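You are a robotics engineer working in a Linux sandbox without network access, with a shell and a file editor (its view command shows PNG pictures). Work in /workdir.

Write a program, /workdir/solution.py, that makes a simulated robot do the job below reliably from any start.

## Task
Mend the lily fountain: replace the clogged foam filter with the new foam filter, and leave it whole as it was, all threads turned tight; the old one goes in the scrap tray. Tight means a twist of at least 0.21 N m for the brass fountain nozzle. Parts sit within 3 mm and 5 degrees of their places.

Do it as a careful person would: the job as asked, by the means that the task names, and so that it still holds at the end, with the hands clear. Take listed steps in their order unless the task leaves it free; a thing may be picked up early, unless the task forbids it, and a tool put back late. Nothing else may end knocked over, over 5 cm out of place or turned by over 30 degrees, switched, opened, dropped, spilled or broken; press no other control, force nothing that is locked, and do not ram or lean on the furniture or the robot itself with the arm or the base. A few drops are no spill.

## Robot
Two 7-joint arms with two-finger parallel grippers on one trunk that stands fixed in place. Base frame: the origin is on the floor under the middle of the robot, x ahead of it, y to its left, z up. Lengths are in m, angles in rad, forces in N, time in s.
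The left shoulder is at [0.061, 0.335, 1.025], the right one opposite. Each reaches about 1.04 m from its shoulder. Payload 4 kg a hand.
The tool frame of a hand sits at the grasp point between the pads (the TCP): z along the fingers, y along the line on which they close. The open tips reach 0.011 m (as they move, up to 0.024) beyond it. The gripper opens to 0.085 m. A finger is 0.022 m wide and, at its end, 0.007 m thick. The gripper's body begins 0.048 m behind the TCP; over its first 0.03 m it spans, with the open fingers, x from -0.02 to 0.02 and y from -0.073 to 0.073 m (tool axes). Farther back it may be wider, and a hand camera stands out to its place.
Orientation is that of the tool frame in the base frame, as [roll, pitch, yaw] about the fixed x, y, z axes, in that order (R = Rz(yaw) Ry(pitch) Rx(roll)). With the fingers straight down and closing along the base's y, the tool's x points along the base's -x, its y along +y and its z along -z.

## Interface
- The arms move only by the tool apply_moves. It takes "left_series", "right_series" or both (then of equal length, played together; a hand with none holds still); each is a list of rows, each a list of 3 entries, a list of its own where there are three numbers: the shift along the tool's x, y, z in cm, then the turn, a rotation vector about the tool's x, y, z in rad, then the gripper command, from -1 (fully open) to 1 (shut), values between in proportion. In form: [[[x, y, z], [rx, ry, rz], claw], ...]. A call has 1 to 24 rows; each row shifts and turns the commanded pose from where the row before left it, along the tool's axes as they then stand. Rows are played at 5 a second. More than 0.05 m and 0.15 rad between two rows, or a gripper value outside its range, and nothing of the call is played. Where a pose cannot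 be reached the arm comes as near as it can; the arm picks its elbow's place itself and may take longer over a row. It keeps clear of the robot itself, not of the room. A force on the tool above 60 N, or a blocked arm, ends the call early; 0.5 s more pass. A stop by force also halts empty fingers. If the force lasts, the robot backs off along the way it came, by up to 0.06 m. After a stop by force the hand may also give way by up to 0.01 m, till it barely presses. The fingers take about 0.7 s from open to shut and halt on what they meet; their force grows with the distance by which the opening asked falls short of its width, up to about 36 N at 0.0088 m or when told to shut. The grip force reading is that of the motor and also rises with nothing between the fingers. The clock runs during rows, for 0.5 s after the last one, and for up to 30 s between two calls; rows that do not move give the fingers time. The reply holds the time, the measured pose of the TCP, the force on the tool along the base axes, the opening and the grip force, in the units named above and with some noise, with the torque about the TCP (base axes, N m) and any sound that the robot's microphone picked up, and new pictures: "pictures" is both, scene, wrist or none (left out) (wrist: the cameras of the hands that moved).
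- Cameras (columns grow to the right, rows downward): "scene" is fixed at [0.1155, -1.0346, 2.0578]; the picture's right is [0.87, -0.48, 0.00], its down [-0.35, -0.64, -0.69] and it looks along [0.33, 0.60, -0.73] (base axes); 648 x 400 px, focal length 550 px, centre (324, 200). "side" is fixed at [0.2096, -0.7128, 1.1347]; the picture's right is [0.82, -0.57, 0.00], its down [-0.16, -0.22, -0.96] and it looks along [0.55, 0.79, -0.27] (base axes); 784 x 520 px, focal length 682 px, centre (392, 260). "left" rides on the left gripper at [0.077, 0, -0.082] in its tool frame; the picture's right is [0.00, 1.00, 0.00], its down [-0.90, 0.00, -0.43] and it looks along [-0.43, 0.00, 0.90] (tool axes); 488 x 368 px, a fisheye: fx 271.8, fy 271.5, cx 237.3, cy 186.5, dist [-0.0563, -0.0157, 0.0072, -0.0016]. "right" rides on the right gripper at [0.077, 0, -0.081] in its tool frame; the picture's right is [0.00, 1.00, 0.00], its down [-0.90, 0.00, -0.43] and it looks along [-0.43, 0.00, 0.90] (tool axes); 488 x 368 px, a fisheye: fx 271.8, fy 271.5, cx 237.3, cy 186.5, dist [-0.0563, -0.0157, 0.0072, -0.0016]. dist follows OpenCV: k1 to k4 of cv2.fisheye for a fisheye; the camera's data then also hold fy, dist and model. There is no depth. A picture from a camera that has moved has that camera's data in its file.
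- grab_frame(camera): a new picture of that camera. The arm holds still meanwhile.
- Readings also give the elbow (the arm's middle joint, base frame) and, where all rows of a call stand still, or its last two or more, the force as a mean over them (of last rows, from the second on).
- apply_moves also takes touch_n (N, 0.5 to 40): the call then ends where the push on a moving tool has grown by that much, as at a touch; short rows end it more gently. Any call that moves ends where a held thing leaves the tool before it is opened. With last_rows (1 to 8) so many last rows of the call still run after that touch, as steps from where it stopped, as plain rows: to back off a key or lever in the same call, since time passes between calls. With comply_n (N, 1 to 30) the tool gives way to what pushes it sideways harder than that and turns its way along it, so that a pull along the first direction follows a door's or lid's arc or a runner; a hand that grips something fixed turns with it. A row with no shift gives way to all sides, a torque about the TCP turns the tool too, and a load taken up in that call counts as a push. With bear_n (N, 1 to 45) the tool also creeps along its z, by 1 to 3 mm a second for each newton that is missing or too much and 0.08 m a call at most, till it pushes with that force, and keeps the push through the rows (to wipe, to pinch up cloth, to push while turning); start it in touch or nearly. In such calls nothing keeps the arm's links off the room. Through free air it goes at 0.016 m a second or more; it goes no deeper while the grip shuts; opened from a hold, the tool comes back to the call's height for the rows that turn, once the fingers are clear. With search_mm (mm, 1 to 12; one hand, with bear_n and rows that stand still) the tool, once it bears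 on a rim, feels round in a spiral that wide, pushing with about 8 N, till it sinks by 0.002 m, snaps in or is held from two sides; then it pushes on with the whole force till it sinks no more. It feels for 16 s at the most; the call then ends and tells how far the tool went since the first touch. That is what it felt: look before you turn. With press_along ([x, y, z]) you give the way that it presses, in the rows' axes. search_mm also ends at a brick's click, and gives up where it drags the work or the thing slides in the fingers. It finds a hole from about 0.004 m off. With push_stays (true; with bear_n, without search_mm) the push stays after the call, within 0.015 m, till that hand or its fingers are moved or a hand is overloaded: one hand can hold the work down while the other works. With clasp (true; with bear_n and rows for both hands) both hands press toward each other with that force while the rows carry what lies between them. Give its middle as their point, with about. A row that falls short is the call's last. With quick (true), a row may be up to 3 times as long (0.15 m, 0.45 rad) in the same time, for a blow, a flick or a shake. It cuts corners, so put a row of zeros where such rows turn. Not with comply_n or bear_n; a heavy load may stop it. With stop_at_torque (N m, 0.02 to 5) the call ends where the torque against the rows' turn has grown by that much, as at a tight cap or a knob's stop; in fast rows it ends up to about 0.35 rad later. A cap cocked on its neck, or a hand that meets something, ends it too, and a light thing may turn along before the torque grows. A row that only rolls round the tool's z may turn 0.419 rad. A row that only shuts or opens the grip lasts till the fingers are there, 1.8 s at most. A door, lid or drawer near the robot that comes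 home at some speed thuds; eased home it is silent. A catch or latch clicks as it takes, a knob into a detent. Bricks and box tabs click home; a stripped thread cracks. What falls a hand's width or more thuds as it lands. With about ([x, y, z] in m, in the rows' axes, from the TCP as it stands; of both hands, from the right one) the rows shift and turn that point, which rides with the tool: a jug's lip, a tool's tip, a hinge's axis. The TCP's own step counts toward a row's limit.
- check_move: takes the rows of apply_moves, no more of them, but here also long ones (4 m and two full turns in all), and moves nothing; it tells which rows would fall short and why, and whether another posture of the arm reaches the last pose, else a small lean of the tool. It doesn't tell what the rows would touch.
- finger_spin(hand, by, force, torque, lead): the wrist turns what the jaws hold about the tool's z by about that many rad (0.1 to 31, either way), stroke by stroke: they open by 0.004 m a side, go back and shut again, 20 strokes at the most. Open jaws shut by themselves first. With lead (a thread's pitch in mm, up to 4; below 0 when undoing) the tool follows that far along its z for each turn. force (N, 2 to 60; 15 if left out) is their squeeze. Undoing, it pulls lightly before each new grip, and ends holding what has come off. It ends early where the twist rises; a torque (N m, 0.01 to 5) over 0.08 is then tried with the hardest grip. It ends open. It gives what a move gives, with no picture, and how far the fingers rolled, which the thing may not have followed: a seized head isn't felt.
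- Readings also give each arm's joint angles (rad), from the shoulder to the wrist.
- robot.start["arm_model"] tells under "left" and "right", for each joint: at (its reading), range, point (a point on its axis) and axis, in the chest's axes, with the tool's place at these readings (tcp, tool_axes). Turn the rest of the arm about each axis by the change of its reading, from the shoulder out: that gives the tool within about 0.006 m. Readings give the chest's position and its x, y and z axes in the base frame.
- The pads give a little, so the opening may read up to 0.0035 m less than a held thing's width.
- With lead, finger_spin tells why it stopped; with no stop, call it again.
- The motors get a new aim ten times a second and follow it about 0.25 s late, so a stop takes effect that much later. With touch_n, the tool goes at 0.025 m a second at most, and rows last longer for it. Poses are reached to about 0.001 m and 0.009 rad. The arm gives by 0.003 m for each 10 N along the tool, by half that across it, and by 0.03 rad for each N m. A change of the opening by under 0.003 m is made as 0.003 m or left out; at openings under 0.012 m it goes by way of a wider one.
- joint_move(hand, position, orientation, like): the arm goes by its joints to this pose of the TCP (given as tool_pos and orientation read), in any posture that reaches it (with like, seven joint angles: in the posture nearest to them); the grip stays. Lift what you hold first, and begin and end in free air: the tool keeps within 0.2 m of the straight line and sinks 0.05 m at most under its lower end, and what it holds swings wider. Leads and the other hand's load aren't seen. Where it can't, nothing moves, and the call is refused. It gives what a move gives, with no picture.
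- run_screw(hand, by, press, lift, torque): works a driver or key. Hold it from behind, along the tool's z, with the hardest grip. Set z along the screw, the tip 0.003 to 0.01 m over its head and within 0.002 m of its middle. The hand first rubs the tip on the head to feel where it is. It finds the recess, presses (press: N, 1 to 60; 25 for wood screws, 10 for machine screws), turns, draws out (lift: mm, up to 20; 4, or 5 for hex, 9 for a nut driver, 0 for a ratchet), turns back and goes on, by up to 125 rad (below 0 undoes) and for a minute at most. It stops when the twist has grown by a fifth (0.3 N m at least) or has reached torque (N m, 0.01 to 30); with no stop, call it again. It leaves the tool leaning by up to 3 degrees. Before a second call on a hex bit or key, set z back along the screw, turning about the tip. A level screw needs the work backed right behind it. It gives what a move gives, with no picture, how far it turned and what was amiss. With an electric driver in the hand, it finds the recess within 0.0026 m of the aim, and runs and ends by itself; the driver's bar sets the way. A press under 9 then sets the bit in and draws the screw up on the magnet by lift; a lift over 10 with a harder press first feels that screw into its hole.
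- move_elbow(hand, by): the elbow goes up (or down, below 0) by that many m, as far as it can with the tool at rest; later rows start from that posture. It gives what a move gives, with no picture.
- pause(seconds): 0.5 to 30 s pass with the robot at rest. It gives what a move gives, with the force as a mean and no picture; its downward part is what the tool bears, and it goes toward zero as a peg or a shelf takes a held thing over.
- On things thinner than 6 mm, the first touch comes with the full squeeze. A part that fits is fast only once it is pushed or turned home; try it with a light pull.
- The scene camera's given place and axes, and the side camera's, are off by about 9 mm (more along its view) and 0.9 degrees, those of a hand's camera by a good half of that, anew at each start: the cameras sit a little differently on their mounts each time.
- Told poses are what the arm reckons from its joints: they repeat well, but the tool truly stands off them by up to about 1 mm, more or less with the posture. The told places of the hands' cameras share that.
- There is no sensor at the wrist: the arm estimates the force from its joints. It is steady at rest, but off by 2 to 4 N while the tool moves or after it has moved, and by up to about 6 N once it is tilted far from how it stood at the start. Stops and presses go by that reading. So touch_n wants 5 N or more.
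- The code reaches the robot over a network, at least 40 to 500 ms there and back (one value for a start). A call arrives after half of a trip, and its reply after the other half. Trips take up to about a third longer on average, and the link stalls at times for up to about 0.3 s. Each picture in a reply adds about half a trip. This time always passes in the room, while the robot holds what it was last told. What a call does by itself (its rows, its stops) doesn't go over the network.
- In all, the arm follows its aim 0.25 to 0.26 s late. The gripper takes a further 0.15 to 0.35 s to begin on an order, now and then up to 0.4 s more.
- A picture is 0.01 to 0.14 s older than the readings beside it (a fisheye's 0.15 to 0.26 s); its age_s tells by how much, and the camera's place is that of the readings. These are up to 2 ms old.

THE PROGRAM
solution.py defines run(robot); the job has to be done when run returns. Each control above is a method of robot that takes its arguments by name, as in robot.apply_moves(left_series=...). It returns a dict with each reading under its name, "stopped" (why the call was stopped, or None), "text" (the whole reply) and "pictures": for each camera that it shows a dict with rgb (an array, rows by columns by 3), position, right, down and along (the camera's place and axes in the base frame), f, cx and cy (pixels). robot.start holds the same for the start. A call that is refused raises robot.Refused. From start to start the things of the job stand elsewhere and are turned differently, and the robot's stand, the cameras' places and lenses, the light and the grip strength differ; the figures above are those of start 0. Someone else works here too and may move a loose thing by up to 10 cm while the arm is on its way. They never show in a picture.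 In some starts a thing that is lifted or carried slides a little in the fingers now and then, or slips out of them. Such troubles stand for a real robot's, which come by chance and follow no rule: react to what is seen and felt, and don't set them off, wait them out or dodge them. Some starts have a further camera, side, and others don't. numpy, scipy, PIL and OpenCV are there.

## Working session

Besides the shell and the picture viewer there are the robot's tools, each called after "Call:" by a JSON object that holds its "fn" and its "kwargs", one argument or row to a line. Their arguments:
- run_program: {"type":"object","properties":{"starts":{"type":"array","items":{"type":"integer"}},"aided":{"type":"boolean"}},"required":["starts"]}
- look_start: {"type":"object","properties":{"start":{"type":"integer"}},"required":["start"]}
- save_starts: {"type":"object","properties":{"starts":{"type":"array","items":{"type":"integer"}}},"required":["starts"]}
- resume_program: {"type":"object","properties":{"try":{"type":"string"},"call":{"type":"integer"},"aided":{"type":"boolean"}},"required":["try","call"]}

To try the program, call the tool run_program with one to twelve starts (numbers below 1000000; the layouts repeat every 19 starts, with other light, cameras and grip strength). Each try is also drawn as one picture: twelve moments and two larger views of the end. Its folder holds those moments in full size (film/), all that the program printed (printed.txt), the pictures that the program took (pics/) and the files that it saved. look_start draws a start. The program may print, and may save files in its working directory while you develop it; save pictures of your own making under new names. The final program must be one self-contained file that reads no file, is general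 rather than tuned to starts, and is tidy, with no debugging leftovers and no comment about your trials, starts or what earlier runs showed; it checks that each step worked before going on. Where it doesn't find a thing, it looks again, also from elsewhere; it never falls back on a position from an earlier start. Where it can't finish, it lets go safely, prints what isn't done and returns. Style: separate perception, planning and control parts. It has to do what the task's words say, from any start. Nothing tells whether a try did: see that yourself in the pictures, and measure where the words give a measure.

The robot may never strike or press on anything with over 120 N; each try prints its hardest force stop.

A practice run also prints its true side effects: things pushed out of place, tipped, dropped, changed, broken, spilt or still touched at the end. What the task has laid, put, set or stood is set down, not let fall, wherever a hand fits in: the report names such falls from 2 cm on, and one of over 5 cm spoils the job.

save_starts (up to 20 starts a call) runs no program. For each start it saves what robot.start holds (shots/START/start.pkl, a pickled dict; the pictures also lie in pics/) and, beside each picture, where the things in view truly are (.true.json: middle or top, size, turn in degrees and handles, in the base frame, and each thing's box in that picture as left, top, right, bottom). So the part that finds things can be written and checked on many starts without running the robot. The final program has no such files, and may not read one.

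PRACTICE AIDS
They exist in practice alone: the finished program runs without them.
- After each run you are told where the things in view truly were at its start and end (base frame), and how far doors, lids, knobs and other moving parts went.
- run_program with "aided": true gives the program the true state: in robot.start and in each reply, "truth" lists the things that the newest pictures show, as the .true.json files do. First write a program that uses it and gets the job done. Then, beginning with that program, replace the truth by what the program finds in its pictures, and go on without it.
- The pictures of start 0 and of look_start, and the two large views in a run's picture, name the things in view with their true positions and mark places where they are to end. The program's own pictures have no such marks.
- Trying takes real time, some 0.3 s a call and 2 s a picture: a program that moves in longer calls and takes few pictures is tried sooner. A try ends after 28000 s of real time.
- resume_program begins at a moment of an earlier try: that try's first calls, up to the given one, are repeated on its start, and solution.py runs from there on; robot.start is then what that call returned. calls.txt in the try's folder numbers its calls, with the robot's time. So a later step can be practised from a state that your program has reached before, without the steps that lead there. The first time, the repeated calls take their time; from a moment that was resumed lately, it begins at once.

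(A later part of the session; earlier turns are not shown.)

Call:
{"fn": "run_program", "kwargs": {
  "starts": [0,7,16,14,1,3,15,9,13,4,2,8],
  "aided": true
}}

```text
start 0: the program ran to its end; ended at 547 s after 322 calls; force stops 0; side effects: none; picture: runs/044_start0/film.png
truly, at the start (base frame, m): fountain basin middle [0.623, -0.029, 0.826], turned -83.0 degrees; new foam filter middle [0.694, 0.31, 0.752], turned -90.0 degrees; pump cover middle [0.623, -0.029, 0.785], turned -83.0 degrees; large lily dish middle [0.623, -0.029, 0.836], turned -83.0 degrees; small lily dish middle [0.623, -0.029, 0.879], turned -83.0 degrees; brass fountain nozzle middle [0.623, -0.029, 0.916], turned -83.0 degrees; scrap top [0.722, -0.259, 0.744], turned -58.0 degrees
truly, at the end (base frame, m): fountain basin middle [0.643, 0.0, 0.826], turned -84.0 degrees; new foam filter middle [0.694, 0.31, 0.752], turned -90.0 degrees; pump cover middle [0.643, -0.001, 0.785], turned -83.0 degrees; large lily dish middle [0.82, 0.32, 0.762], turned -51.0 degrees; small lily dish middle [0.579, 0.14, 0.76], turned -70.0 degrees; brass fountain nozzle middle [0.561, 0.34, 0.757], turned -107.0 degrees; scrap top [0.722, -0.259, 0.744], turned -58.0 degrees
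RECOVERED
Not done: the clogged filter isn't in the scrap tray; the new filter isn't on the fountain; the large dish isn't on the fountain; the small dish isn't on the fountain; the nozzle isn't on the fountain; the nozzle isn't screwed tight.

start 7: the program ran to its end; ended at 501 s after 298 calls; force stops 0; side effects: none; picture: runs/044_start7/film.png
truly, at the start (base frame, m): fountain basin middle [0.581, 0.164, 0.826], turned -98.0 degrees; new foam filter middle [0.631, 0.357, 0.752], turned -43.0 degrees; pump cover middle [0.581, 0.164, 0.785], turned -98.0 degrees; large lily dish middle [0.581, 0.164, 0.836], turned -98.0 degrees; small lily dish middle [0.581, 0.164, 0.879], turned -98.0 degrees; brass fountain nozzle middle [0.581, 0.164, 0.916], turned -98.0 degrees; scrap top [0.562, -0.159, 0.744], turned -88.0 degrees; scrap tray middle [0.562, -0.159, 0.751], turned -88.0 degrees
truly, at the end (base frame, m): fountain basin middle [0.546, 0.157, 0.826], turned -96.0 degrees; new foam filter middle [0.631, 0.357, 0.752], turned -43.0 degrees; pump cover middle [0.545, 0.157, 0.785], turned -96.0 degrees; large lily dish middle [0.759, 0.4, 0.762], turned -75.0 degrees; small lily dish middle [0.639, -0.018, 0.76], turned -112.0 degrees; brass fountain nozzle middle [0.489, 0.369, 0.757], turned -43.0 degrees; scrap top [0.562, -0.159, 0.744], turned -88.0 degrees
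RECOVERED
Not done: the clogged filter isn't in the scrap tray; the new filter isn't on the fountain; the large dish isn't on the fountain; the small dish isn't on the fountain; the nozzle isn't on the fountain; the nozzle isn't screwed tight.

start 16: the program ran to its end; ended at 954 s after 544 calls; force stops 0; side effects: none; picture: runs/044_start16/film.png
truly, at the start (base frame, m): fountain basin middle [0.499, 0.042, 0.826], turned -81.0 degrees; new foam filter middle [0.445, 0.299, 0.752], turned 89.0 degrees; pump cover middle [0.499, 0.042, 0.785], turned -81.0 degrees; large lily dish middle [0.499, 0.042, 0.836], turned -81.0 degrees; small lily dish middle [0.499, 0.042, 0.879], turned -81.0 degrees; brass fountain nozzle middle [0.499, 0.042, 0.916], turned -81.0 degrees; scrap top [0.533, -0.21, 0.744], turned -119.0 degrees; lily fountain leaflet middle [0.75, 0.031, 0.873], turned -89.0 degrees; scrap tray middle [0.533, -0.21, 0.751], turned -119.0 degrees
truly, at the end (base frame, m): fountain basin middle [0.525, 0.029, 0.826], turned -81.0 degrees; new foam filter middle [0.523, 0.028, 0.768], turned 36.0 degrees; pump cover middle [0.524, 0.029, 0.785], turned -80.0 degrees; large lily dish middle [0.525, 0.029, 0.836], turned -81.0 degrees; small lily dish middle [0.524, 0.028, 0.879], turned -81.0 degrees; brass fountain nozzle middle [0.525, 0.029, 0.916], turned -21.0 degrees; clogged foam filter middle [0.531, -0.211, 0.756], turned -96.0 degrees; scrap top [0.532, -0.21, 0.744], turned -119.0 degrees; lily fountain leaflet middle [0.75, 0.031, 0.873], turned -89.0 degrees
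The fountain is mended and the clogged filter is in the scrap tray.

start 14: the program ran to its end; ended at 498 s after 281 calls; force stops 0; side effects: none; picture: runs/044_start14/film.png
truly, at the start (base frame, m): fountain basin middle [0.58, 0.045, 0.826], turned -109.0 degrees; new foam filter middle [0.654, 0.25, 0.752], turned -17.0 degrees; pump cover middle [0.58, 0.045, 0.785], turned -109.0 degrees; large lily dish middle [0.58, 0.045, 0.836], turned -109.0 degrees; small lily dish middle [0.58, 0.045, 0.879], turned -109.0 degrees; brass fountain nozzle middle [0.58, 0.045, 0.916], turned -109.0 degrees; scrap top [0.581, -0.184, 0.744], turned -88.0 degrees; scrap tray middle [0.581, -0.184, 0.751], turned -88.0 degrees
truly, at the end (base frame, m): fountain basin middle [0.573, 0.071, 0.826], turned -105.0 degrees; new foam filter middle [0.654, 0.25, 0.752], turned -17.0 degrees; pump cover middle [0.573, 0.071, 0.785], turned -111.0 degrees; large lily dish middle [0.58, 0.4, 0.762], turned -73.0 degrees; small lily dish middle [0.698, -0.1, 0.76], turned -100.0 degrees; brass fountain nozzle middle [0.501, 0.279, 0.757], turned 171.0 degrees; scrap top [0.581, -0.184, 0.744], turned -88.0 degrees
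RECOVERED
Not done: the clogged filter isn't in the scrap tray; the new filter isn't on the fountain; the large dish isn't on the fountain; the small dish isn't on the fountain; the nozzle isn't on the fountain; the nozzle isn't screwed tight.

start 1: the program ran to its end; ended at 505 s after 312 calls; force stops 0; side effects: none; picture: runs/044_start1/film.png
truly, at the start (base frame, m): fountain basin middle [0.634, 0.161, 0.826], turned -126.0 degrees; new foam filter middle [0.676, 0.371, 0.752], turned 122.0 degrees; pump cover middle [0.634, 0.161, 0.785], turned -126.0 degrees; large lily dish middle [0.634, 0.161, 0.836], turned -126.0 degrees; small lily dish middle [0.634, 0.161, 0.879], turned -126.0 degrees; brass fountain nozzle middle [0.634, 0.161, 0.916], turned -126.0 degrees; scrap top [0.611, -0.083, 0.744], turned -106.0 degrees; scrap tray middle [0.611, -0.083, 0.751], turned -106.0 degrees
truly, at the end (base frame, m): fountain basin middle [0.627, 0.131, 0.826], turned -126.0 degrees; new foam filter middle [0.676, 0.371, 0.752], turned 122.0 degrees; pump cover middle [0.627, 0.131, 0.785], turned -125.0 degrees; large lily dish middle [0.781, 0.46, 0.762], turned -100.0 degrees; small lily dish middle [0.74, 0.019, 0.76], turned -133.0 degrees; brass fountain nozzle middle [0.52, 0.02, 0.757], turned 123.0 degrees; scrap top [0.611, -0.083, 0.744], turned -106.0 degrees; scrap tray middle [0.611, -0.083, 0.751], turned -106.0 degrees
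RECOVERED
Not done: the clogged filter isn't in the scrap tray; the new filter isn't on the fountain; the large dish isn't on the fountain; the small dish isn't on the fountain; the nozzle isn't on the fountain; the nozzle isn't screwed tight.

start 3: the program ran to its end; ended at 233 s after 130 calls; force stops 0; side effects: none; picture: runs/044_start3/film.png
truly, at the start (base frame, m): fountain basin middle [0.712, 0.135, 0.826], turned -60.0 degrees; new foam filter middle [0.707, 0.409, 0.752], turned -63.0 degrees; pump cover middle [0.712, 0.135, 0.785], turned -60.0 degrees; large lily dish middle [0.712, 0.135, 0.836], turned -60.0 degrees; small lily dish middle [0.712, 0.135, 0.879], turned -60.0 degrees; brass fountain nozzle middle [0.712, 0.135, 0.916], turned -60.0 degrees; scrap top [0.794, -0.12, 0.744], turned -127.0 degrees
truly, at the end (base frame, m): fountain basin middle [0.712, 0.135, 0.826], turned -60.0 degrees; new foam filter middle [0.707, 0.409, 0.752], turned -63.0 degrees; pump cover middle [0.712, 0.135, 0.785], turned -60.0 degrees; large lily dish middle [0.713, 0.135, 0.836], turned -60.0 degrees; small lily dish middle [0.712, 0.135, 0.879], turned -61.0 degrees; brass fountain nozzle middle [0.597, 0.258, 0.757], turned -5.0 degrees; scrap top [0.794, -0.12, 0.744], turned -127.0 degrees
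The nozzle has slipped out of the fingers.
RECOVERED
Not done: the clogged filter isn't in the scrap tray; the new filter isn't on the fountain; the nozzle isn't on the fountain; the nozzle isn't screwed tight.

start 15: the program ran to its end; ended at 326 s after 176 calls; force stops 0; side effects: none; picture: runs/044_start15/film.png
truly, at the start (base frame, m): fountain basin middle [0.571, 0.135, 0.826], turned -116.0 degrees; new foam filter middle [0.659, 0.346, 0.752], turned -113.0 degrees; pump cover middle [0.571, 0.135, 0.785], turned -116.0 degrees; large lily dish middle [0.571, 0.135, 0.836], turned -116.0 degrees; small lily dish middle [0.571, 0.135, 0.879], turned -116.0 degrees; brass fountain nozzle middle [0.571, 0.135, 0.916], turned -116.0 degrees; scrap top [0.491, -0.091, 0.744], turned -93.0 degrees; scrap tray middle [0.491, -0.091, 0.751], turned -93.0 degrees
truly, at the end (base frame, m): fountain basin middle [0.571, 0.135, 0.826], turned -116.0 degrees; new foam filter middle [0.659, 0.346, 0.752], turned -113.0 degrees; pump cover middle [0.571, 0.135, 0.785], turned -116.0 degrees; large lily dish middle [0.571, 0.135, 0.836], turned -116.0 degrees; small lily dish middle [0.57, 0.135, 0.879], turned -113.0 degrees; brass fountain nozzle middle [0.739, 0.265, 0.757], turned 54.0 degrees; scrap top [0.491, -0.091, 0.744], turned -93.0 degrees; scrap tray middle [0.491, -0.091, 0.751], turned -93.0 degrees
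The nozzle has slipped out of the fingers.
RECOVERED
Not done: the clogged filter isn't in the scrap tray; the new filter isn't on the fountain; the nozzle isn't on the fountain; the nozzle isn't screwed tight.

start 9: the program ran to its end; ended at 184 s after 99 calls; force stops 0; side effects: none; picture: runs/044_start9/film.png
truly, at the start (base frame, m): fountain basin middle [0.692, 0.1, 0.826], turned -71.0 degrees; new foam filter middle [0.583, 0.311, 0.752], turned 49.0 degrees; pump cover middle [0.692, 0.1, 0.785], turned -71.0 degrees; large lily dish middle [0.692, 0.1, 0.836], turned -71.0 degrees; small lily dish middle [0.692, 0.1, 0.879], turned -71.0 degrees; brass fountain nozzle middle [0.692, 0.1, 0.916], turned -71.0 degrees; scrap top [0.723, -0.137, 0.744], turned -87.0 degrees
truly, at the end (base frame, m): fountain basin middle [0.692, 0.1, 0.826], turned -71.0 degrees; new foam filter middle [0.583, 0.311, 0.752], turned 49.0 degrees; pump cover middle [0.692, 0.1, 0.785], turned -71.0 degrees; large lily dish middle [0.692, 0.1, 0.836], turned -71.0 degrees; small lily dish middle [0.692, 0.1, 0.879], turned -73.0 degrees; brass fountain nozzle middle [0.741, 0.366, 0.757], turned -49.0 degrees; scrap top [0.723, -0.137, 0.744], turned -87.0 degrees
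The nozzle has slipped out of the fingers.
RECOVERED
Not done: the clogged filter isn't in the scrap tray; the new filter isn't on the fountain; the nozzle isn't on the fountain; the nozzle isn't screwed tight.

start 13: the program ran to its end; ended at 335 s after 201 calls; force stops 0; side effects: none; picture: runs/044_start13/film.png
truly, at the start (base frame, m): fountain basin middle [0.599, 0.169, 0.826], turned -83.0 degrees; new foam filter middle [0.557, 0.448, 0.752], turned -46.0 degrees; pump cover middle [0.599, 0.169, 0.785], turned -83.0 degrees; large lily dish middle [0.599, 0.169, 0.836], turned -83.0 degrees; small lily dish middle [0.599, 0.169, 0.879], turned -83.0 degrees; brass fountain nozzle middle [0.599, 0.169, 0.916], turned -83.0 degrees; scrap top [0.61, -0.077, 0.744], turned -74.0 degrees; scrap tray middle [0.61, -0.077, 0.751], turned -74.0 degrees
truly, at the end (base frame, m): fountain basin middle [0.599, 0.169, 0.826], turned -83.0 degrees; new foam filter middle [0.557, 0.448, 0.752], turned -46.0 degrees; pump cover middle [0.621, 0.519, 0.769], turned -63.0 degrees; large lily dish middle [0.701, 0.4, 0.762], turned -74.0 degrees; small lily dish middle [0.72, 0.039, 0.76], turned -75.0 degrees; brass fountain nozzle middle [0.62, 0.319, 0.757], turned 77.0 degrees; clogged foam filter middle [0.598, 0.17, 0.768], turned -81.0 degrees; scrap top [0.61, -0.077, 0.744], turned -74.0 degrees; scrap tray middle [0.61, -0.077, 0.751], turned -74.0 degrees
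The pump cover has slipped out of the fingers.
RECOVERED
Not done: the clogged filter isn't in the scrap tray; the new filter isn't on the fountain; the pump cover isn't on the fountain; the large dish isn't on the fountain; the small dish isn't on the fountain; the nozzle isn't on the fountain; the nozzle isn't screwed tight.

start 4: the program ran to its end; ended at 358 s after 208 calls; force stops 0; side effects: none; picture: runs/044_start4/film.png
truly, at the start (base frame, m): fountain basin middle [0.579, 0.007, 0.826], turned -86.0 degrees; new foam filter middle [0.464, 0.182, 0.752], turned -88.0 degrees; pump cover middle [0.579, 0.007, 0.785], turned -86.0 degrees; large lily dish middle [0.579, 0.007, 0.836], turned -86.0 degrees; small lily dish middle [0.579, 0.007, 0.879], turned -86.0 degrees; brass fountain nozzle middle [0.579, 0.007, 0.916], turned -86.0 degrees; scrap top [0.576, -0.212, 0.744], turned -92.0 degrees; scrap tray middle [0.576, -0.212, 0.751], turned -92.0 degrees
truly, at the end (base frame, m): fountain basin middle [0.579, 0.007, 0.826], turned -86.0 degrees; new foam filter middle [0.464, 0.182, 0.752], turned -88.0 degrees; pump cover middle [0.739, 0.18, 0.769], turned -66.0 degrees; large lily dish middle [0.54, 0.301, 0.762], turned -56.0 degrees; small lily dish middle [0.619, 0.18, 0.76], turned -69.0 degrees; brass fountain nozzle middle [0.7, 0.102, 0.757], turned 113.0 degrees; clogged foam filter middle [0.48, -0.32, 0.752], turned 84.0 degrees; scrap top [0.576, -0.212, 0.744], turned -92.0 degrees
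The clogged filter has slipped out of the fingers.
RECOVERED
Not done: the clogged filter isn't in the scrap tray; the new filter isn't on the fountain; the pump cover isn't on the fountain; the large dish isn't on the fountain; the small dish isn't on the fountain; the nozzle isn't on the fountain; the nozzle isn't screwed tight.

start 2: the program ran to its end; ended at 357 s after 208 calls; force stops 0; side effects: none; picture: runs/044_start2/film.png
truly, at the start (base frame, m): fountain basin middle [0.732, 0.145, 0.826], turned -88.0 degrees; new foam filter middle [0.564, 0.368, 0.752], turned 5.0 degrees; pump cover middle [0.732, 0.145, 0.785], turned -88.0 degrees; large lily dish middle [0.732, 0.145, 0.836], turned -88.0 degrees; small lily dish middle [0.732, 0.145, 0.879], turned -88.0 degrees; brass fountain nozzle middle [0.732, 0.145, 0.916], turned -88.0 degrees; scrap top [0.738, -0.079, 0.744], turned -92.0 degrees; scrap tray middle [0.738, -0.079, 0.751], turned -92.0 degrees
truly, at the end (base frame, m): fountain basin middle [0.732, 0.146, 0.826], turned -88.0 degrees; new foam filter middle [0.624, 0.288, 0.752], turned 10.0 degrees; pump cover middle [0.581, 0.221, 0.769], turned -86.0 degrees; large lily dish middle [0.701, 0.419, 0.762], turned -64.0 degrees; small lily dish middle [0.82, 0.339, 0.76], turned -71.0 degrees; brass fountain nozzle middle [0.741, 0.3, 0.757], turned 17.0 degrees; clogged foam filter middle [0.736, -0.081, 0.756], turned -103.0 degrees; scrap top [0.738, -0.079, 0.744], turned -92.0 degrees
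The new filter has slipped out of the fingers.
RECOVERED
Not done: the new filter isn't on the fountain; the pump cover isn't on the fountain; the large dish isn't on the fountain; the small dish isn't on the fountain; the nozzle isn't on the fountain; the nozzle isn't screwed tight.

start 8: the program ran to its end; ended at 637 s after 347 calls; force stops 0; side effects: none; picture: runs/044_start8/film.png
truly, at the start (base frame, m): fountain basin middle [0.535, 0.113, 0.826], turned -80.0 degrees; new foam filter middle [0.592, 0.412, 0.752], turned -14.0 degrees; pump cover middle [0.535, 0.113, 0.785], turned -80.0 degrees; large lily dish middle [0.535, 0.113, 0.836], turned -80.0 degrees; small lily dish middle [0.535, 0.113, 0.879], turned -80.0 degrees; brass fountain nozzle middle [0.535, 0.113, 0.916], turned -80.0 degrees; scrap top [0.502, -0.114, 0.744], turned -80.0 degrees; scrap tray middle [0.502, -0.114, 0.751], turned -80.0 degrees
truly, at the end (base frame, m): fountain basin middle [0.535, 0.113, 0.826], turned -80.0 degrees; new foam filter middle [0.592, 0.412, 0.752], turned -14.0 degrees; pump cover middle [0.535, 0.113, 0.785], turned -79.0 degrees; large lily dish middle [0.66, -0.18, 0.762], turned -95.0 degrees; small lily dish middle [0.637, -0.039, 0.76], turned -88.0 degrees; brass fountain nozzle middle [0.419, 0.238, 0.757], turned -37.0 degrees; scrap top [0.502, -0.114, 0.744], turned -80.0 degrees; scrap tray middle [0.502, -0.114, 0.751], turned -80.0 degrees
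The nozzle has slipped out of the fingers.
RECOVERED
Not done: the clogged filter isn't in the scrap tray; the new filter isn't on the fountain; the large dish isn't on the fountain; the small dish isn't on the fountain; the nozzle isn't on the fountain; the nozzle isn't screwed tight.
```

```bash
cd /workdir; cp cand_041.py solution.py
```

```text
(no output)
```

```bash
cd /workdir && ls && cat dev/drops.json && cat mk.sh && for s in 0 7 16 14 1; do echo "== $s"; grep -n "slide_fountain" runs/044_start$s/log.txt | head -8; done
```

```text
cand_035.py
cand_038.py
cand_041.py
dev
good_021.py
good_038.py
good_final.py
lg.sh
mk.sh
pics
runs
shots
solution.py
src
src_v1
start0
{"0":{"tuck":1.3,"az":0.5,"tilt":1.0},"7":{"tuck":3.1,"az":1.5,"tilt":1.0},"16":{"tuck":0.1,"az":1.5,"tilt":0,"stop":0},"14":{"tuck":2.3,"az":0.5,"tilt":0},"1":{"tuck":-1.5,"az":0.3,"tilt":0},
"3":{"part":"nozzle","row":6},"15":{"part":"nozzle","row":1},"9":{"part":"nozzle","row":3},"13":{"part":"pump","row":5},"4":{"part":"clogged","row":8},"2":{"part":"new","row":5},"8":{"part":"nozzle","row":7}}
#!/bin/bash
# mk.sh [extra dev files...]: builds solution.py from src (plus dev-only additions)
cd /workdir; cat src/0*.py "$@" > solution.py; python3 -c "import ast;ast.parse(open('solution.py').read())" && wc -l solution.py; python3 -m pyflakes solution.py 2>/dev/null | head
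== 0
184:#163 284s slide_fountain>grip 1 [0.6188, -0.0279, 0.8173] F [-0.3, 0.4, 0.2] w 0.0309 35.7 q [ 1.2  0.9  0.7  1.8  1.1 -0.   1.2] 
185:#164 288s slide_fountain>shift 14 25 [0.6359, -0.0025, 0.8183] F [-5.7, -9.3, 0.4] w 0.0309 34.8 q [ 1.2  1.   0.8  1.8  1.1 -0.2  1.3] 
186:#165 289s slide_fountain>shift 4 25 [0.6395, 0.0045, 0.8185] F [-5.9, -8.4, 1.1] w 0.0309 35.6 q [ 1.2  1.   0.8  1.8  1.1 -0.2  1.3] 
187:#166 290s slide_fountain>shift 1 25 [0.6395, 0.0045, 0.8184] F [-7.1, -9.6, 0.8] w 0.0309 35.1 q [ 1.2  1.   0.8  1.8  1.1 -0.2  1.3] 
188:#167 292s slide_fountain>grip 1 [0.6396, 0.0048, 0.8184] F [-1.1, 0.0, 0.3] w 0.0536 0.1 q [ 1.2  1.   0.8  1.8  1.1 -0.2  1.3] 
189:#168 293s slide_fountain>shift 4 [0.6448, 0.0152, 0.8781] F [0.2, 1.2, -1.2] w 0.0536 0.0 q [0.9 0.7 0.4 1.8 1.3 0.2 1.4] 
199:  =slide_fountain [21.5 33.7  0. ] foot [646.6   1.6 739.6] [ 2.6 -1.4 -0.9] -84.0
== 7
183:#161 284s slide_fountain>grip 1 [0.5768, 0.1621, 0.8187] F [0.1, 1.2, 0.6] w 0.0308 41.3 q [ 0.5  0.7 -0.1  2.1  2.1  0.6  0.4] 
184:#162 287s slide_fountain>shift 14 25 [0.5453, 0.1593, 0.8202] F [12.1, 1.6, 3.5] w 0.0308 41.3 q [ 0.5  0.7 -0.1  2.2  2.1  0.7  0.3] 
185:#163 289s slide_fountain>shift 3 25 [0.5356, 0.1573, 0.8201] F [9.6, 2.4, 2.1] w 0.0308 41.1 q [ 0.5  0.7 -0.1  2.2  2.1  0.7  0.3] 
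186:#164 289s slide_fountain>shift 1 25 [0.5356, 0.1572, 0.82] F [7.7, 2.5, 2.4] w 0.0308 41.4 q [ 0.5  0.7 -0.1  2.2  2.1  0.7  0.3] 
187:#165 291s slide_fountain>grip 1 [0.5358, 0.1572, 0.8197] F [-0.1, -0.3, 1.2] w 0.0543 0.0 q [ 0.5  0.7 -0.1  2.2  2.1  0.7  0.3] 
188:#166 292s slide_fountain>shift 3 [0.531, 0.1544, 0.8778] F [0.3, -0.4, 0.4] w 0.0543 0.1 q [ 0.6  0.5 -0.1  2.2  1.9  0.6  0.6] 
198:  =slide_fountain [-39.7  -5.2   0. ] foot [541.2 157.2 739.6] [ 0.2 -0.8 -0.9] -97.0
== 16
177:#156 270s slide_fountain>grip 1 [0.4945, 0.0429, 0.8175] F [-2.0, 0.1, 0.6] w 0.0304 43.9 q [ 0.8  0.7 -0.1  2.2  2.2  0.6  0.3] 
178:#157 273s slide_fountain>shift 10 25 [0.5111, 0.0333, 0.8174] F [-16.3, 7.5, 5.8] w 0.0304 43.9 q [ 0.8  0.7 -0.1  2.1  2.1  0.6  0.4] 
179:#158 274s slide_fountain>shift 3 25 [0.522, 0.028, 0.8174] F [-9.8, 4.4, 3.5] w 0.0304 44.1 q [ 0.8  0.7 -0.   2.1  2.1  0.6  0.4] 
180:#159 275s slide_fountain>shift 2 25 [0.5218, 0.0282, 0.8176] F [-4.4, 0.5, 1.0] w 0.0304 43.9 q [ 0.8  0.7 -0.1  2.1  2.1  0.6  0.4] 
181:#160 276s slide_fountain>grip 1 [0.5236, 0.0293, 0.8176] F [-2.2, -0.2, -0.5] w 0.0544 0.1 q [ 0.8  0.7 -0.1  2.1  2.1  0.6  0.4] 
182:#161 278s slide_fountain>shift 3 [0.5229, 0.0288, 0.8777] F [-1.5, 0.3, 0.1] w 0.0544 0.0 q [0.8 0.6 0.  2.1 1.9 0.4 0.7] 
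192:  =slide_fountain [ 24.2 -12.8   0. ] foot [526.4  27.6 739.7] [ 0.4 -0.4 -0.8] -82.0
232:#212 376s slide_fountain>grip 1 [0.5217, 0.0285, 0.818] F [-2.1, -0.2, 0.6] w 0.0304 40.5 q [ 0.8  0.7 -0.1  2.1  2.1  0.6  0.4] 
== 14
177:#156 272s slide_fountain>grip 1 [0.5744, 0.0448, 0.8171] F [-1.7, 1.7, 2.8] w 0.0308 41.6 q [1.  0.8 0.4 2.  2.4 0.3 0.1] 
178:#157 275s slide_fountain>shift 10 25 [0.57, 0.0646, 0.8194] F [0.5, -9.2, 3.2] w 0.0308 41.7 q [0.9 0.7 0.3 2.1 2.5 0.3 0. ] 
179:#158 276s slide_fountain>shift 3 25 [0.5685, 0.0694, 0.8193] F [1.8, -11.3, 1.5] w 0.0308 41.8 q [0.9 0.7 0.3 2.1 2.5 0.4 0. ] 
180:#159 277s slide_fountain>shift 1 25 [0.5678, 0.076, 0.8192] F [-0.9, -7.2, 3.2] w 0.0308 41.6 q [0.9 0.7 0.3 2.1 2.5 0.4 0. ] 
181:#160 279s slide_fountain>grip 1 [0.5678, 0.0759, 0.8191] F [-1.3, 1.5, 2.0] w 0.0545 0.0 q [0.9 0.7 0.3 2.1 2.5 0.4 0. ] 
182:#161 280s slide_fountain>shift 3 [0.567, 0.082, 0.8775] F [-2.9, 2.2, 0.5] w 0.0545 0.0 q [1.  0.6 0.5 2.1 2.3 0.2 0.2] 
192:  =slide_fountain [-5.9 27.1  0. ] foot [572.5  74.2 739.5] [-0.5  0.2 -1. ] -107.0
224:#202 359s slide_fountain>grip 1 [0.5675, 0.0744, 0.8172] F [-1.2, 2.0, 0.0] w 0.0304 42.3 q [ 1.1  0.8  0.5  2.1  2.5  0.3 -0.1] 
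== 1
186:#165 265s slide_fountain>grip 1 [0.6283, 0.1602, 0.8185] F [-1.1, 2.4, 1.6] w 0.0317 35.4 q [0.7 0.8 0.2 2.  2.1 0.3 0.4] 
187:#166 268s slide_fountain>shift 10 25 [0.6256, 0.1458, 0.8192] F [0.4, 14.3, 1.8] w 0.0317 35.7 q [0.8 0.8 0.3 2.  2.  0.3 0.5] 
188:#167 269s slide_fountain>shift 5 25 [0.6221, 0.1308, 0.819] F [1.6, 10.8, 1.2] w 0.0317 35.8 q [0.8 0.8 0.3 1.9 1.9 0.3 0.5] 
189:#168 270s slide_fountain>shift 1 25 [0.622, 0.1308, 0.8189] F [1.3, 9.1, 0.8] w 0.0317 35.9 q [0.8 0.8 0.3 1.9 1.9 0.3 0.5] 
190:#169 272s slide_fountain>grip 1 [0.622, 0.131, 0.8188] F [-1.4, 2.8, -0.1] w 0.0539 0.1 q [0.8 0.8 0.3 1.9 1.9 0.3 0.5] 
191:#170 273s slide_fountain>shift 4 [0.6187, 0.1253, 0.8784] F [1.0, 1.6, 0.1] w 0.0539 0.0 q [0.9 0.7 0.4 1.9 1.4 0.2 1. ] 
201:  =slide_fountain [ -5.9 -26.5   0. ] foot [627.3 133.2 739.8] [-0.7  1.2 -0.7] -126.0
232:#210 346s slide_fountain>grip 1 [0.6221, 0.1323, 0.8182] F [-1.6, 0.4, 0.0] w 0.0317 36.2 q [0.7 0.8 0.1 2.  2.1 0.4 0.5] 
```

```bash
cd /workdir && echo '{}' > dev/drops.json && ./mk.sh && awk 'length>140' solution.py | wc -l && python3 -m pyflakes solution.py; cp solution.py cand_045.py; diff <(cat cand_041.py) solution.py | wc -l; grep -n "slide_fountain" runs/044_start0/log.txt | tail -12;  grep -n "slide_fountain" runs/044_start7/log.txt | tail -12; cat runs/044_start0/printed.txt | tail -8
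```

```text
1978 solution.py
0
164
184:#163 284s slide_fountain>grip 1 [0.6188, -0.0279, 0.8173] F [-0.3, 0.4, 0.2] w 0.0309 35.7 q [ 1.2  0.9  0.7  1.8  1.1 -0.   1.2] 
185:#164 288s slide_fountain>shift 14 25 [0.6359, -0.0025, 0.8183] F [-5.7, -9.3, 0.4] w 0.0309 34.8 q [ 1.2  1.   0.8  1.8  1.1 -0.2  1.3] 
186:#165 289s slide_fountain>shift 4 25 [0.6395, 0.0045, 0.8185] F [-5.9, -8.4, 1.1] w 0.0309 35.6 q [ 1.2  1.   0.8  1.8  1.1 -0.2  1.3] 
187:#166 290s slide_fountain>shift 1 25 [0.6395, 0.0045, 0.8184] F [-7.1, -9.6, 0.8] w 0.0309 35.1 q [ 1.2  1.   0.8  1.8  1.1 -0.2  1.3] 
188:#167 292s slide_fountain>grip 1 [0.6396, 0.0048, 0.8184] F [-1.1, 0.0, 0.3] w 0.0536 0.1 q [ 1.2  1.   0.8  1.8  1.1 -0.2  1.3] 
189:#168 293s slide_fountain>shift 4 [0.6448, 0.0152, 0.8781] F [0.2, 1.2, -1.2] w 0.0536 0.0 q [0.9 0.7 0.4 1.8 1.3 0.2 1.4] 
199:  =slide_fountain [21.5 33.7  0. ] foot [646.6   1.6 739.6] [ 2.6 -1.4 -0.9] -84.0
183:#161 284s slide_fountain>grip 1 [0.5768, 0.1621, 0.8187] F [0.1, 1.2, 0.6] w 0.0308 41.3 q [ 0.5  0.7 -0.1  2.1  2.1  0.6  0.4] 
184:#162 287s slide_fountain>shift 14 25 [0.5453, 0.1593, 0.8202] F [12.1, 1.6, 3.5] w 0.0308 41.3 q [ 0.5  0.7 -0.1  2.2  2.1  0.7  0.3] 
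185:#163 289s slide_fountain>shift 3 25 [0.5356, 0.1573, 0.8201] F [9.6, 2.4, 2.1] w 0.0308 41.1 q [ 0.5  0.7 -0.1  2.2  2.1  0.7  0.3] 
186:#164 289s slide_fountain>shift 1 25 [0.5356, 0.1572, 0.82] F [7.7, 2.5, 2.4] w 0.0308 41.4 q [ 0.5  0.7 -0.1  2.2  2.1  0.7  0.3] 
187:#165 291s slide_fountain>grip 1 [0.5358, 0.1572, 0.8197] F [-0.1, -0.3, 1.2] w 0.0543 0.0 q [ 0.5  0.7 -0.1  2.2  2.1  0.7  0.3] 
188:#166 292s slide_fountain>shift 3 [0.531, 0.1544, 0.8778] F [0.3, -0.4, 0.4] w 0.0543 0.1 q [ 0.6  0.5 -0.1  2.2  1.9  0.6  0.6] 
198:  =slide_fountain [-39.7  -5.2   0. ] foot [541.2 157.2 739.6] [ 0.2 -0.8 -0.9] -97.0
RECOVERED
Not done: the clogged filter isn't in the scrap tray; the new filter isn't on the fountain; the large dish isn't on the fountain; the small dish isn't on the fountain; the nozzle isn't on the fountain; the nozzle isn't screwed tight.
python3.13: No module named pyflakes
```

```bash
cd /workdir && diff cand_041.py solution.py
```

```text
702a703
> BY_BASIN = 0.145         # this near the pipe, the fountain is in the way of a hand that comes for a loose part
706c707,709
< SQUARE, ASKEW = [0.0], [-0.2, 0.2, -0.4, 0.4]    # how far the pads may have to press a lying part into line
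---
> # How exactly a lying part is taken: the turns by which the pads may have to press it into line, and how far off their middle it may be.
> SQUARE, ASKEW, ANYHOW = ([0.0], 0.005), ([-0.2, 0.2, -0.4, 0.4], 0.005), ([0.0, -0.27, 0.27, -0.54, 0.54, -0.8, 0.8], 0.011)
> MOST_LEAN = 0.3          # a part let go on the table at this lean drops back onto its foot
790a794,798
>     def astray(self):
>         """The loose parts that are lost, lie askew or stand too near the fountain."""
>         return [part for part in WAYS if part in self.loose and not (part is OLD and self.in_tray(part))
>                 and (not self.stands(part) or self.from_pipe(part) < BY_BASIN)]
> 
983c991
< def grip_kinds(part, pose, skews):
---
> def grip_kinds(part, pose, exactness):
984a993
>     skews, aside = exactness
986c995
<     offside = [(0, 0, -0.005), (0, 0, 0.005)]
---
>     offside = [(0, 0, -aside), (0, 0, aside)]
990c999
<     if part is NOZZLE and abs(pose.lean - math.pi / 2) < 0.6:
---
>     if part is NOZZLE and abs(pose.lean - math.pi / 2) < 0.7:
992c1001,1002
<         kinds.append([(azimuth + math.pi / 2, middle, farther, 0) for azimuth in along for farther in (-0.003, 0.002)])
---
>         ends = [(-0.003, 0), (0.002, 0), (-0.003, -aside), (-0.003, aside)]
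>         kinds.append([(azimuth + math.pi / 2, middle, *hold) for azimuth in along for hold in ends])
996c1006
< def any_grips(site, part, pose, skews):
---
> def any_grips(site, part, pose, exactness):
1001c1011
<     for kind, tilt in itertools.product(grip_kinds(part, pose, skews), sorted(np.arange(-0.91, 0.8, 0.13), key=abs)):
---
>     for kind, tilt in itertools.product(grip_kinds(part, pose, exactness), sorted(np.arange(-0.91, 0.8, 0.13), key=abs)):
1017,1018c1027,1031
< def can_stand(part, held):
<     return not by_ends(held) and can_rest(part, held, upright_tilt(held))
---
> def standing_tilt(part, held, most_lean):
>     """The hand's tilt at which the held part gets down to the table upright, or else with the least lean. None if there is none."""
>     upright = upright_tilt(held)
>     tilts = (upright - math.copysign(lean, upright) for lean in np.arange(0, most_lean + 0.01, 0.05))
>     return None if by_ends(held) else next((tilt for tilt in tilts if can_rest(part, held, tilt)), None)
1028,1030c1041,1043
<     tilt = upright_tilt(held)
<     if not (can_stand(part, held) or can_rest(part, held, 0.9 * tilt)):
<         tilt -= math.copysign(math.pi / 2, tilt)
---
>     tilt = standing_tilt(part, held, MOST_LEAN + 0.1)
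>     if tilt is None:
>         tilt = upright_tilt(held) - math.copysign(math.pi / 2, upright_tilt(held))
1037,1039c1050,1053
< def righting_grip(site, part, pose, skews=SQUARE):
<     """A grip from which a part can be stood upright, or None."""
<     return next((hand for hand in any_grips(site, part, pose, skews) if can_stand(part, held_by(hand, part, pose))), None)
---
> def righting_grip(site, part, pose, exactness=SQUARE):
>     """A grip from which a part can be stood upright, or all but; None if there is none."""
>     grips = ((hand, most_lean) for most_lean in (0.0, MOST_LEAN / 2, MOST_LEAN) for hand in any_grips(site, part, pose, exactness))
>     return next((hand for hand, most_lean in grips if standing_tilt(part, held_by(hand, part, pose), most_lean) is not None), None)
1042c1056
< def laying_grip(site, part, pose, skews):
---
> def laying_grip(site, part, pose, exactness):
1044c1058
<     grips = ((hand, held_by(hand, part, pose)) for hand in any_grips(site, part, pose, skews) if not part.shape.lobed)
---
>     grips = ((hand, held_by(hand, part, pose)) for hand in any_grips(site, part, pose, exactness) if not part.shape.lobed)
1050,1051c1064,1065
<     for skews, way, plan in itertools.product((SQUARE, ASKEW), WAYS[part], (righting_grip, laying_grip)):
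<         hand = plan(site, way, site.loose[part], skews)
---
>     for exactness, way, plan in itertools.product((SQUARE, ASKEW, ANYHOW), WAYS[part], (righting_grip, laying_grip)):
>         hand = plan(site, way, site.loose[part], exactness)
1077c1091
<     upright, usual = (Hand(start.p, 0.0, tilt).pose @ held).lean < 0.3, WAYS[part][0]
---
>     upright, usual = (Hand(start.p, 0.0, tilt).pose @ held).lean < 2 * MOST_LEAN, WAYS[part][0]
1332c1346
<     def take_stock(self):
---
>     def take_stock(self, leeway=0.0025):
1338c1352
<         if norm(foot - site.foot) > 0.0025:
---
>         if norm(foot - site.foot) > leeway:
1376a1391,1392
>         for view in views:
>             view.relief = site.relief(0.0, part)
1384c1400,1403
<         """Looks for a lost part all over the table, into the fountain and round its last place. Returns whether it was found."""
---
>         """Looks for a lost part all over the table, into the fountain, round its last place and behind the basin.
> 
>         Returns whether it was found.
>         """
1388a1408,1409
>         if part is NOZZLE:    # small enough to hide under the basin's rim
>             targets += [site.foot + (BASIN.radius + 0.02) * heading(outward(site.foot) + turn) for turn in (-0.7, 0.7)]
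1508c1529
<         level = planned.lean < 0.3 and abs(tilt - hand.tilt) < 0.4
---
>         level = planned.lean < 2 * MOST_LEAN and abs(tilt - hand.tilt) < 0.4
1548a1570
>         self.own_place = None       # of the fountain, while it stands aside
1803a1826,1839
>     def slide_fountain(self, shift):
>         """Slides the whole fountain a little way over the table, by its top part."""
>         site, arm, part = self.site, self.arm, self.site.stack[-1]
>         self.reach_over_pipe(part)
>         arm.settle(pipe_grip(site, part))
>         arm.grip(part.squeeze)
>         start = arm.pose.p
>         for _ in range(3):    # the arm gives under the drag
>             arm.shift(flat(start + shift - arm.pose.p), 0.003, touch_n=25)
>         site.foot = site.foot + flat(arm.pose.p - start)
>         arm.grip(part.opening)
>         arm.shift(HOVER)
>         self.take_stock(0.0)
> 
1834c1870,1873
<         """Looks for the parts that are lost and stands up those that lie askew. What can't be got at may be under the top part."""
---
>         """Looks for the parts that are lost and sets the others that are astray down better.
> 
>         What can't be got at may be under the top part, or under the basin's rim, which is then drawn away from it.
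>         """
1838,1844c1877,1889
<         trouble = f"the {astray[0].name} can't be {'found' if site.loose[astray[0]] is None else 'reached'}"
<         if site.stack and any(site.from_pipe(part) < BASIN.radius + 0.03 for part in astray):
<             self.take_off_top()
<         for part in astray:
<             site.lose(part)    # to be seen anew
<         if not self.part:
<             raise Failure(trouble)
---
>         near = [part for part in astray if site.from_pipe(part) < BY_BASIN]
>         outside = [part for part in near if site.loose[part] is not None and site.from_pipe(part) > BASIN.radius - 0.012]
>         try:
>             if outside and site.stack[-1:] == [COVER] and self.own_place is None:
>                 self.own_place = site.foot
>                 self.slide_fountain(0.028 * heading(bearing(site.foot - site.last[outside[0]])))
>             elif near and site.stack:
>                 self.take_off_top()
>             else:
>                 raise Failure(f"the {astray[0].name} can't be {'found' if site.loose[astray[0]] is None else 'reached'}")
>         finally:
>             for part in astray:
>                 site.lose(part)    # to be seen anew
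1856c1901
<         astray = [part for part in WAYS if part in site.loose and not site.stands(part) and not (part is OLD and site.in_tray(part))]
---
>         astray = site.astray()
1867a1913,1915
>         elif self.own_place is not None and site.stack[-1:] == [COVER]:
>             way_back, self.own_place = self.own_place - site.foot, None
>             self.slide_fountain(way_back)
```

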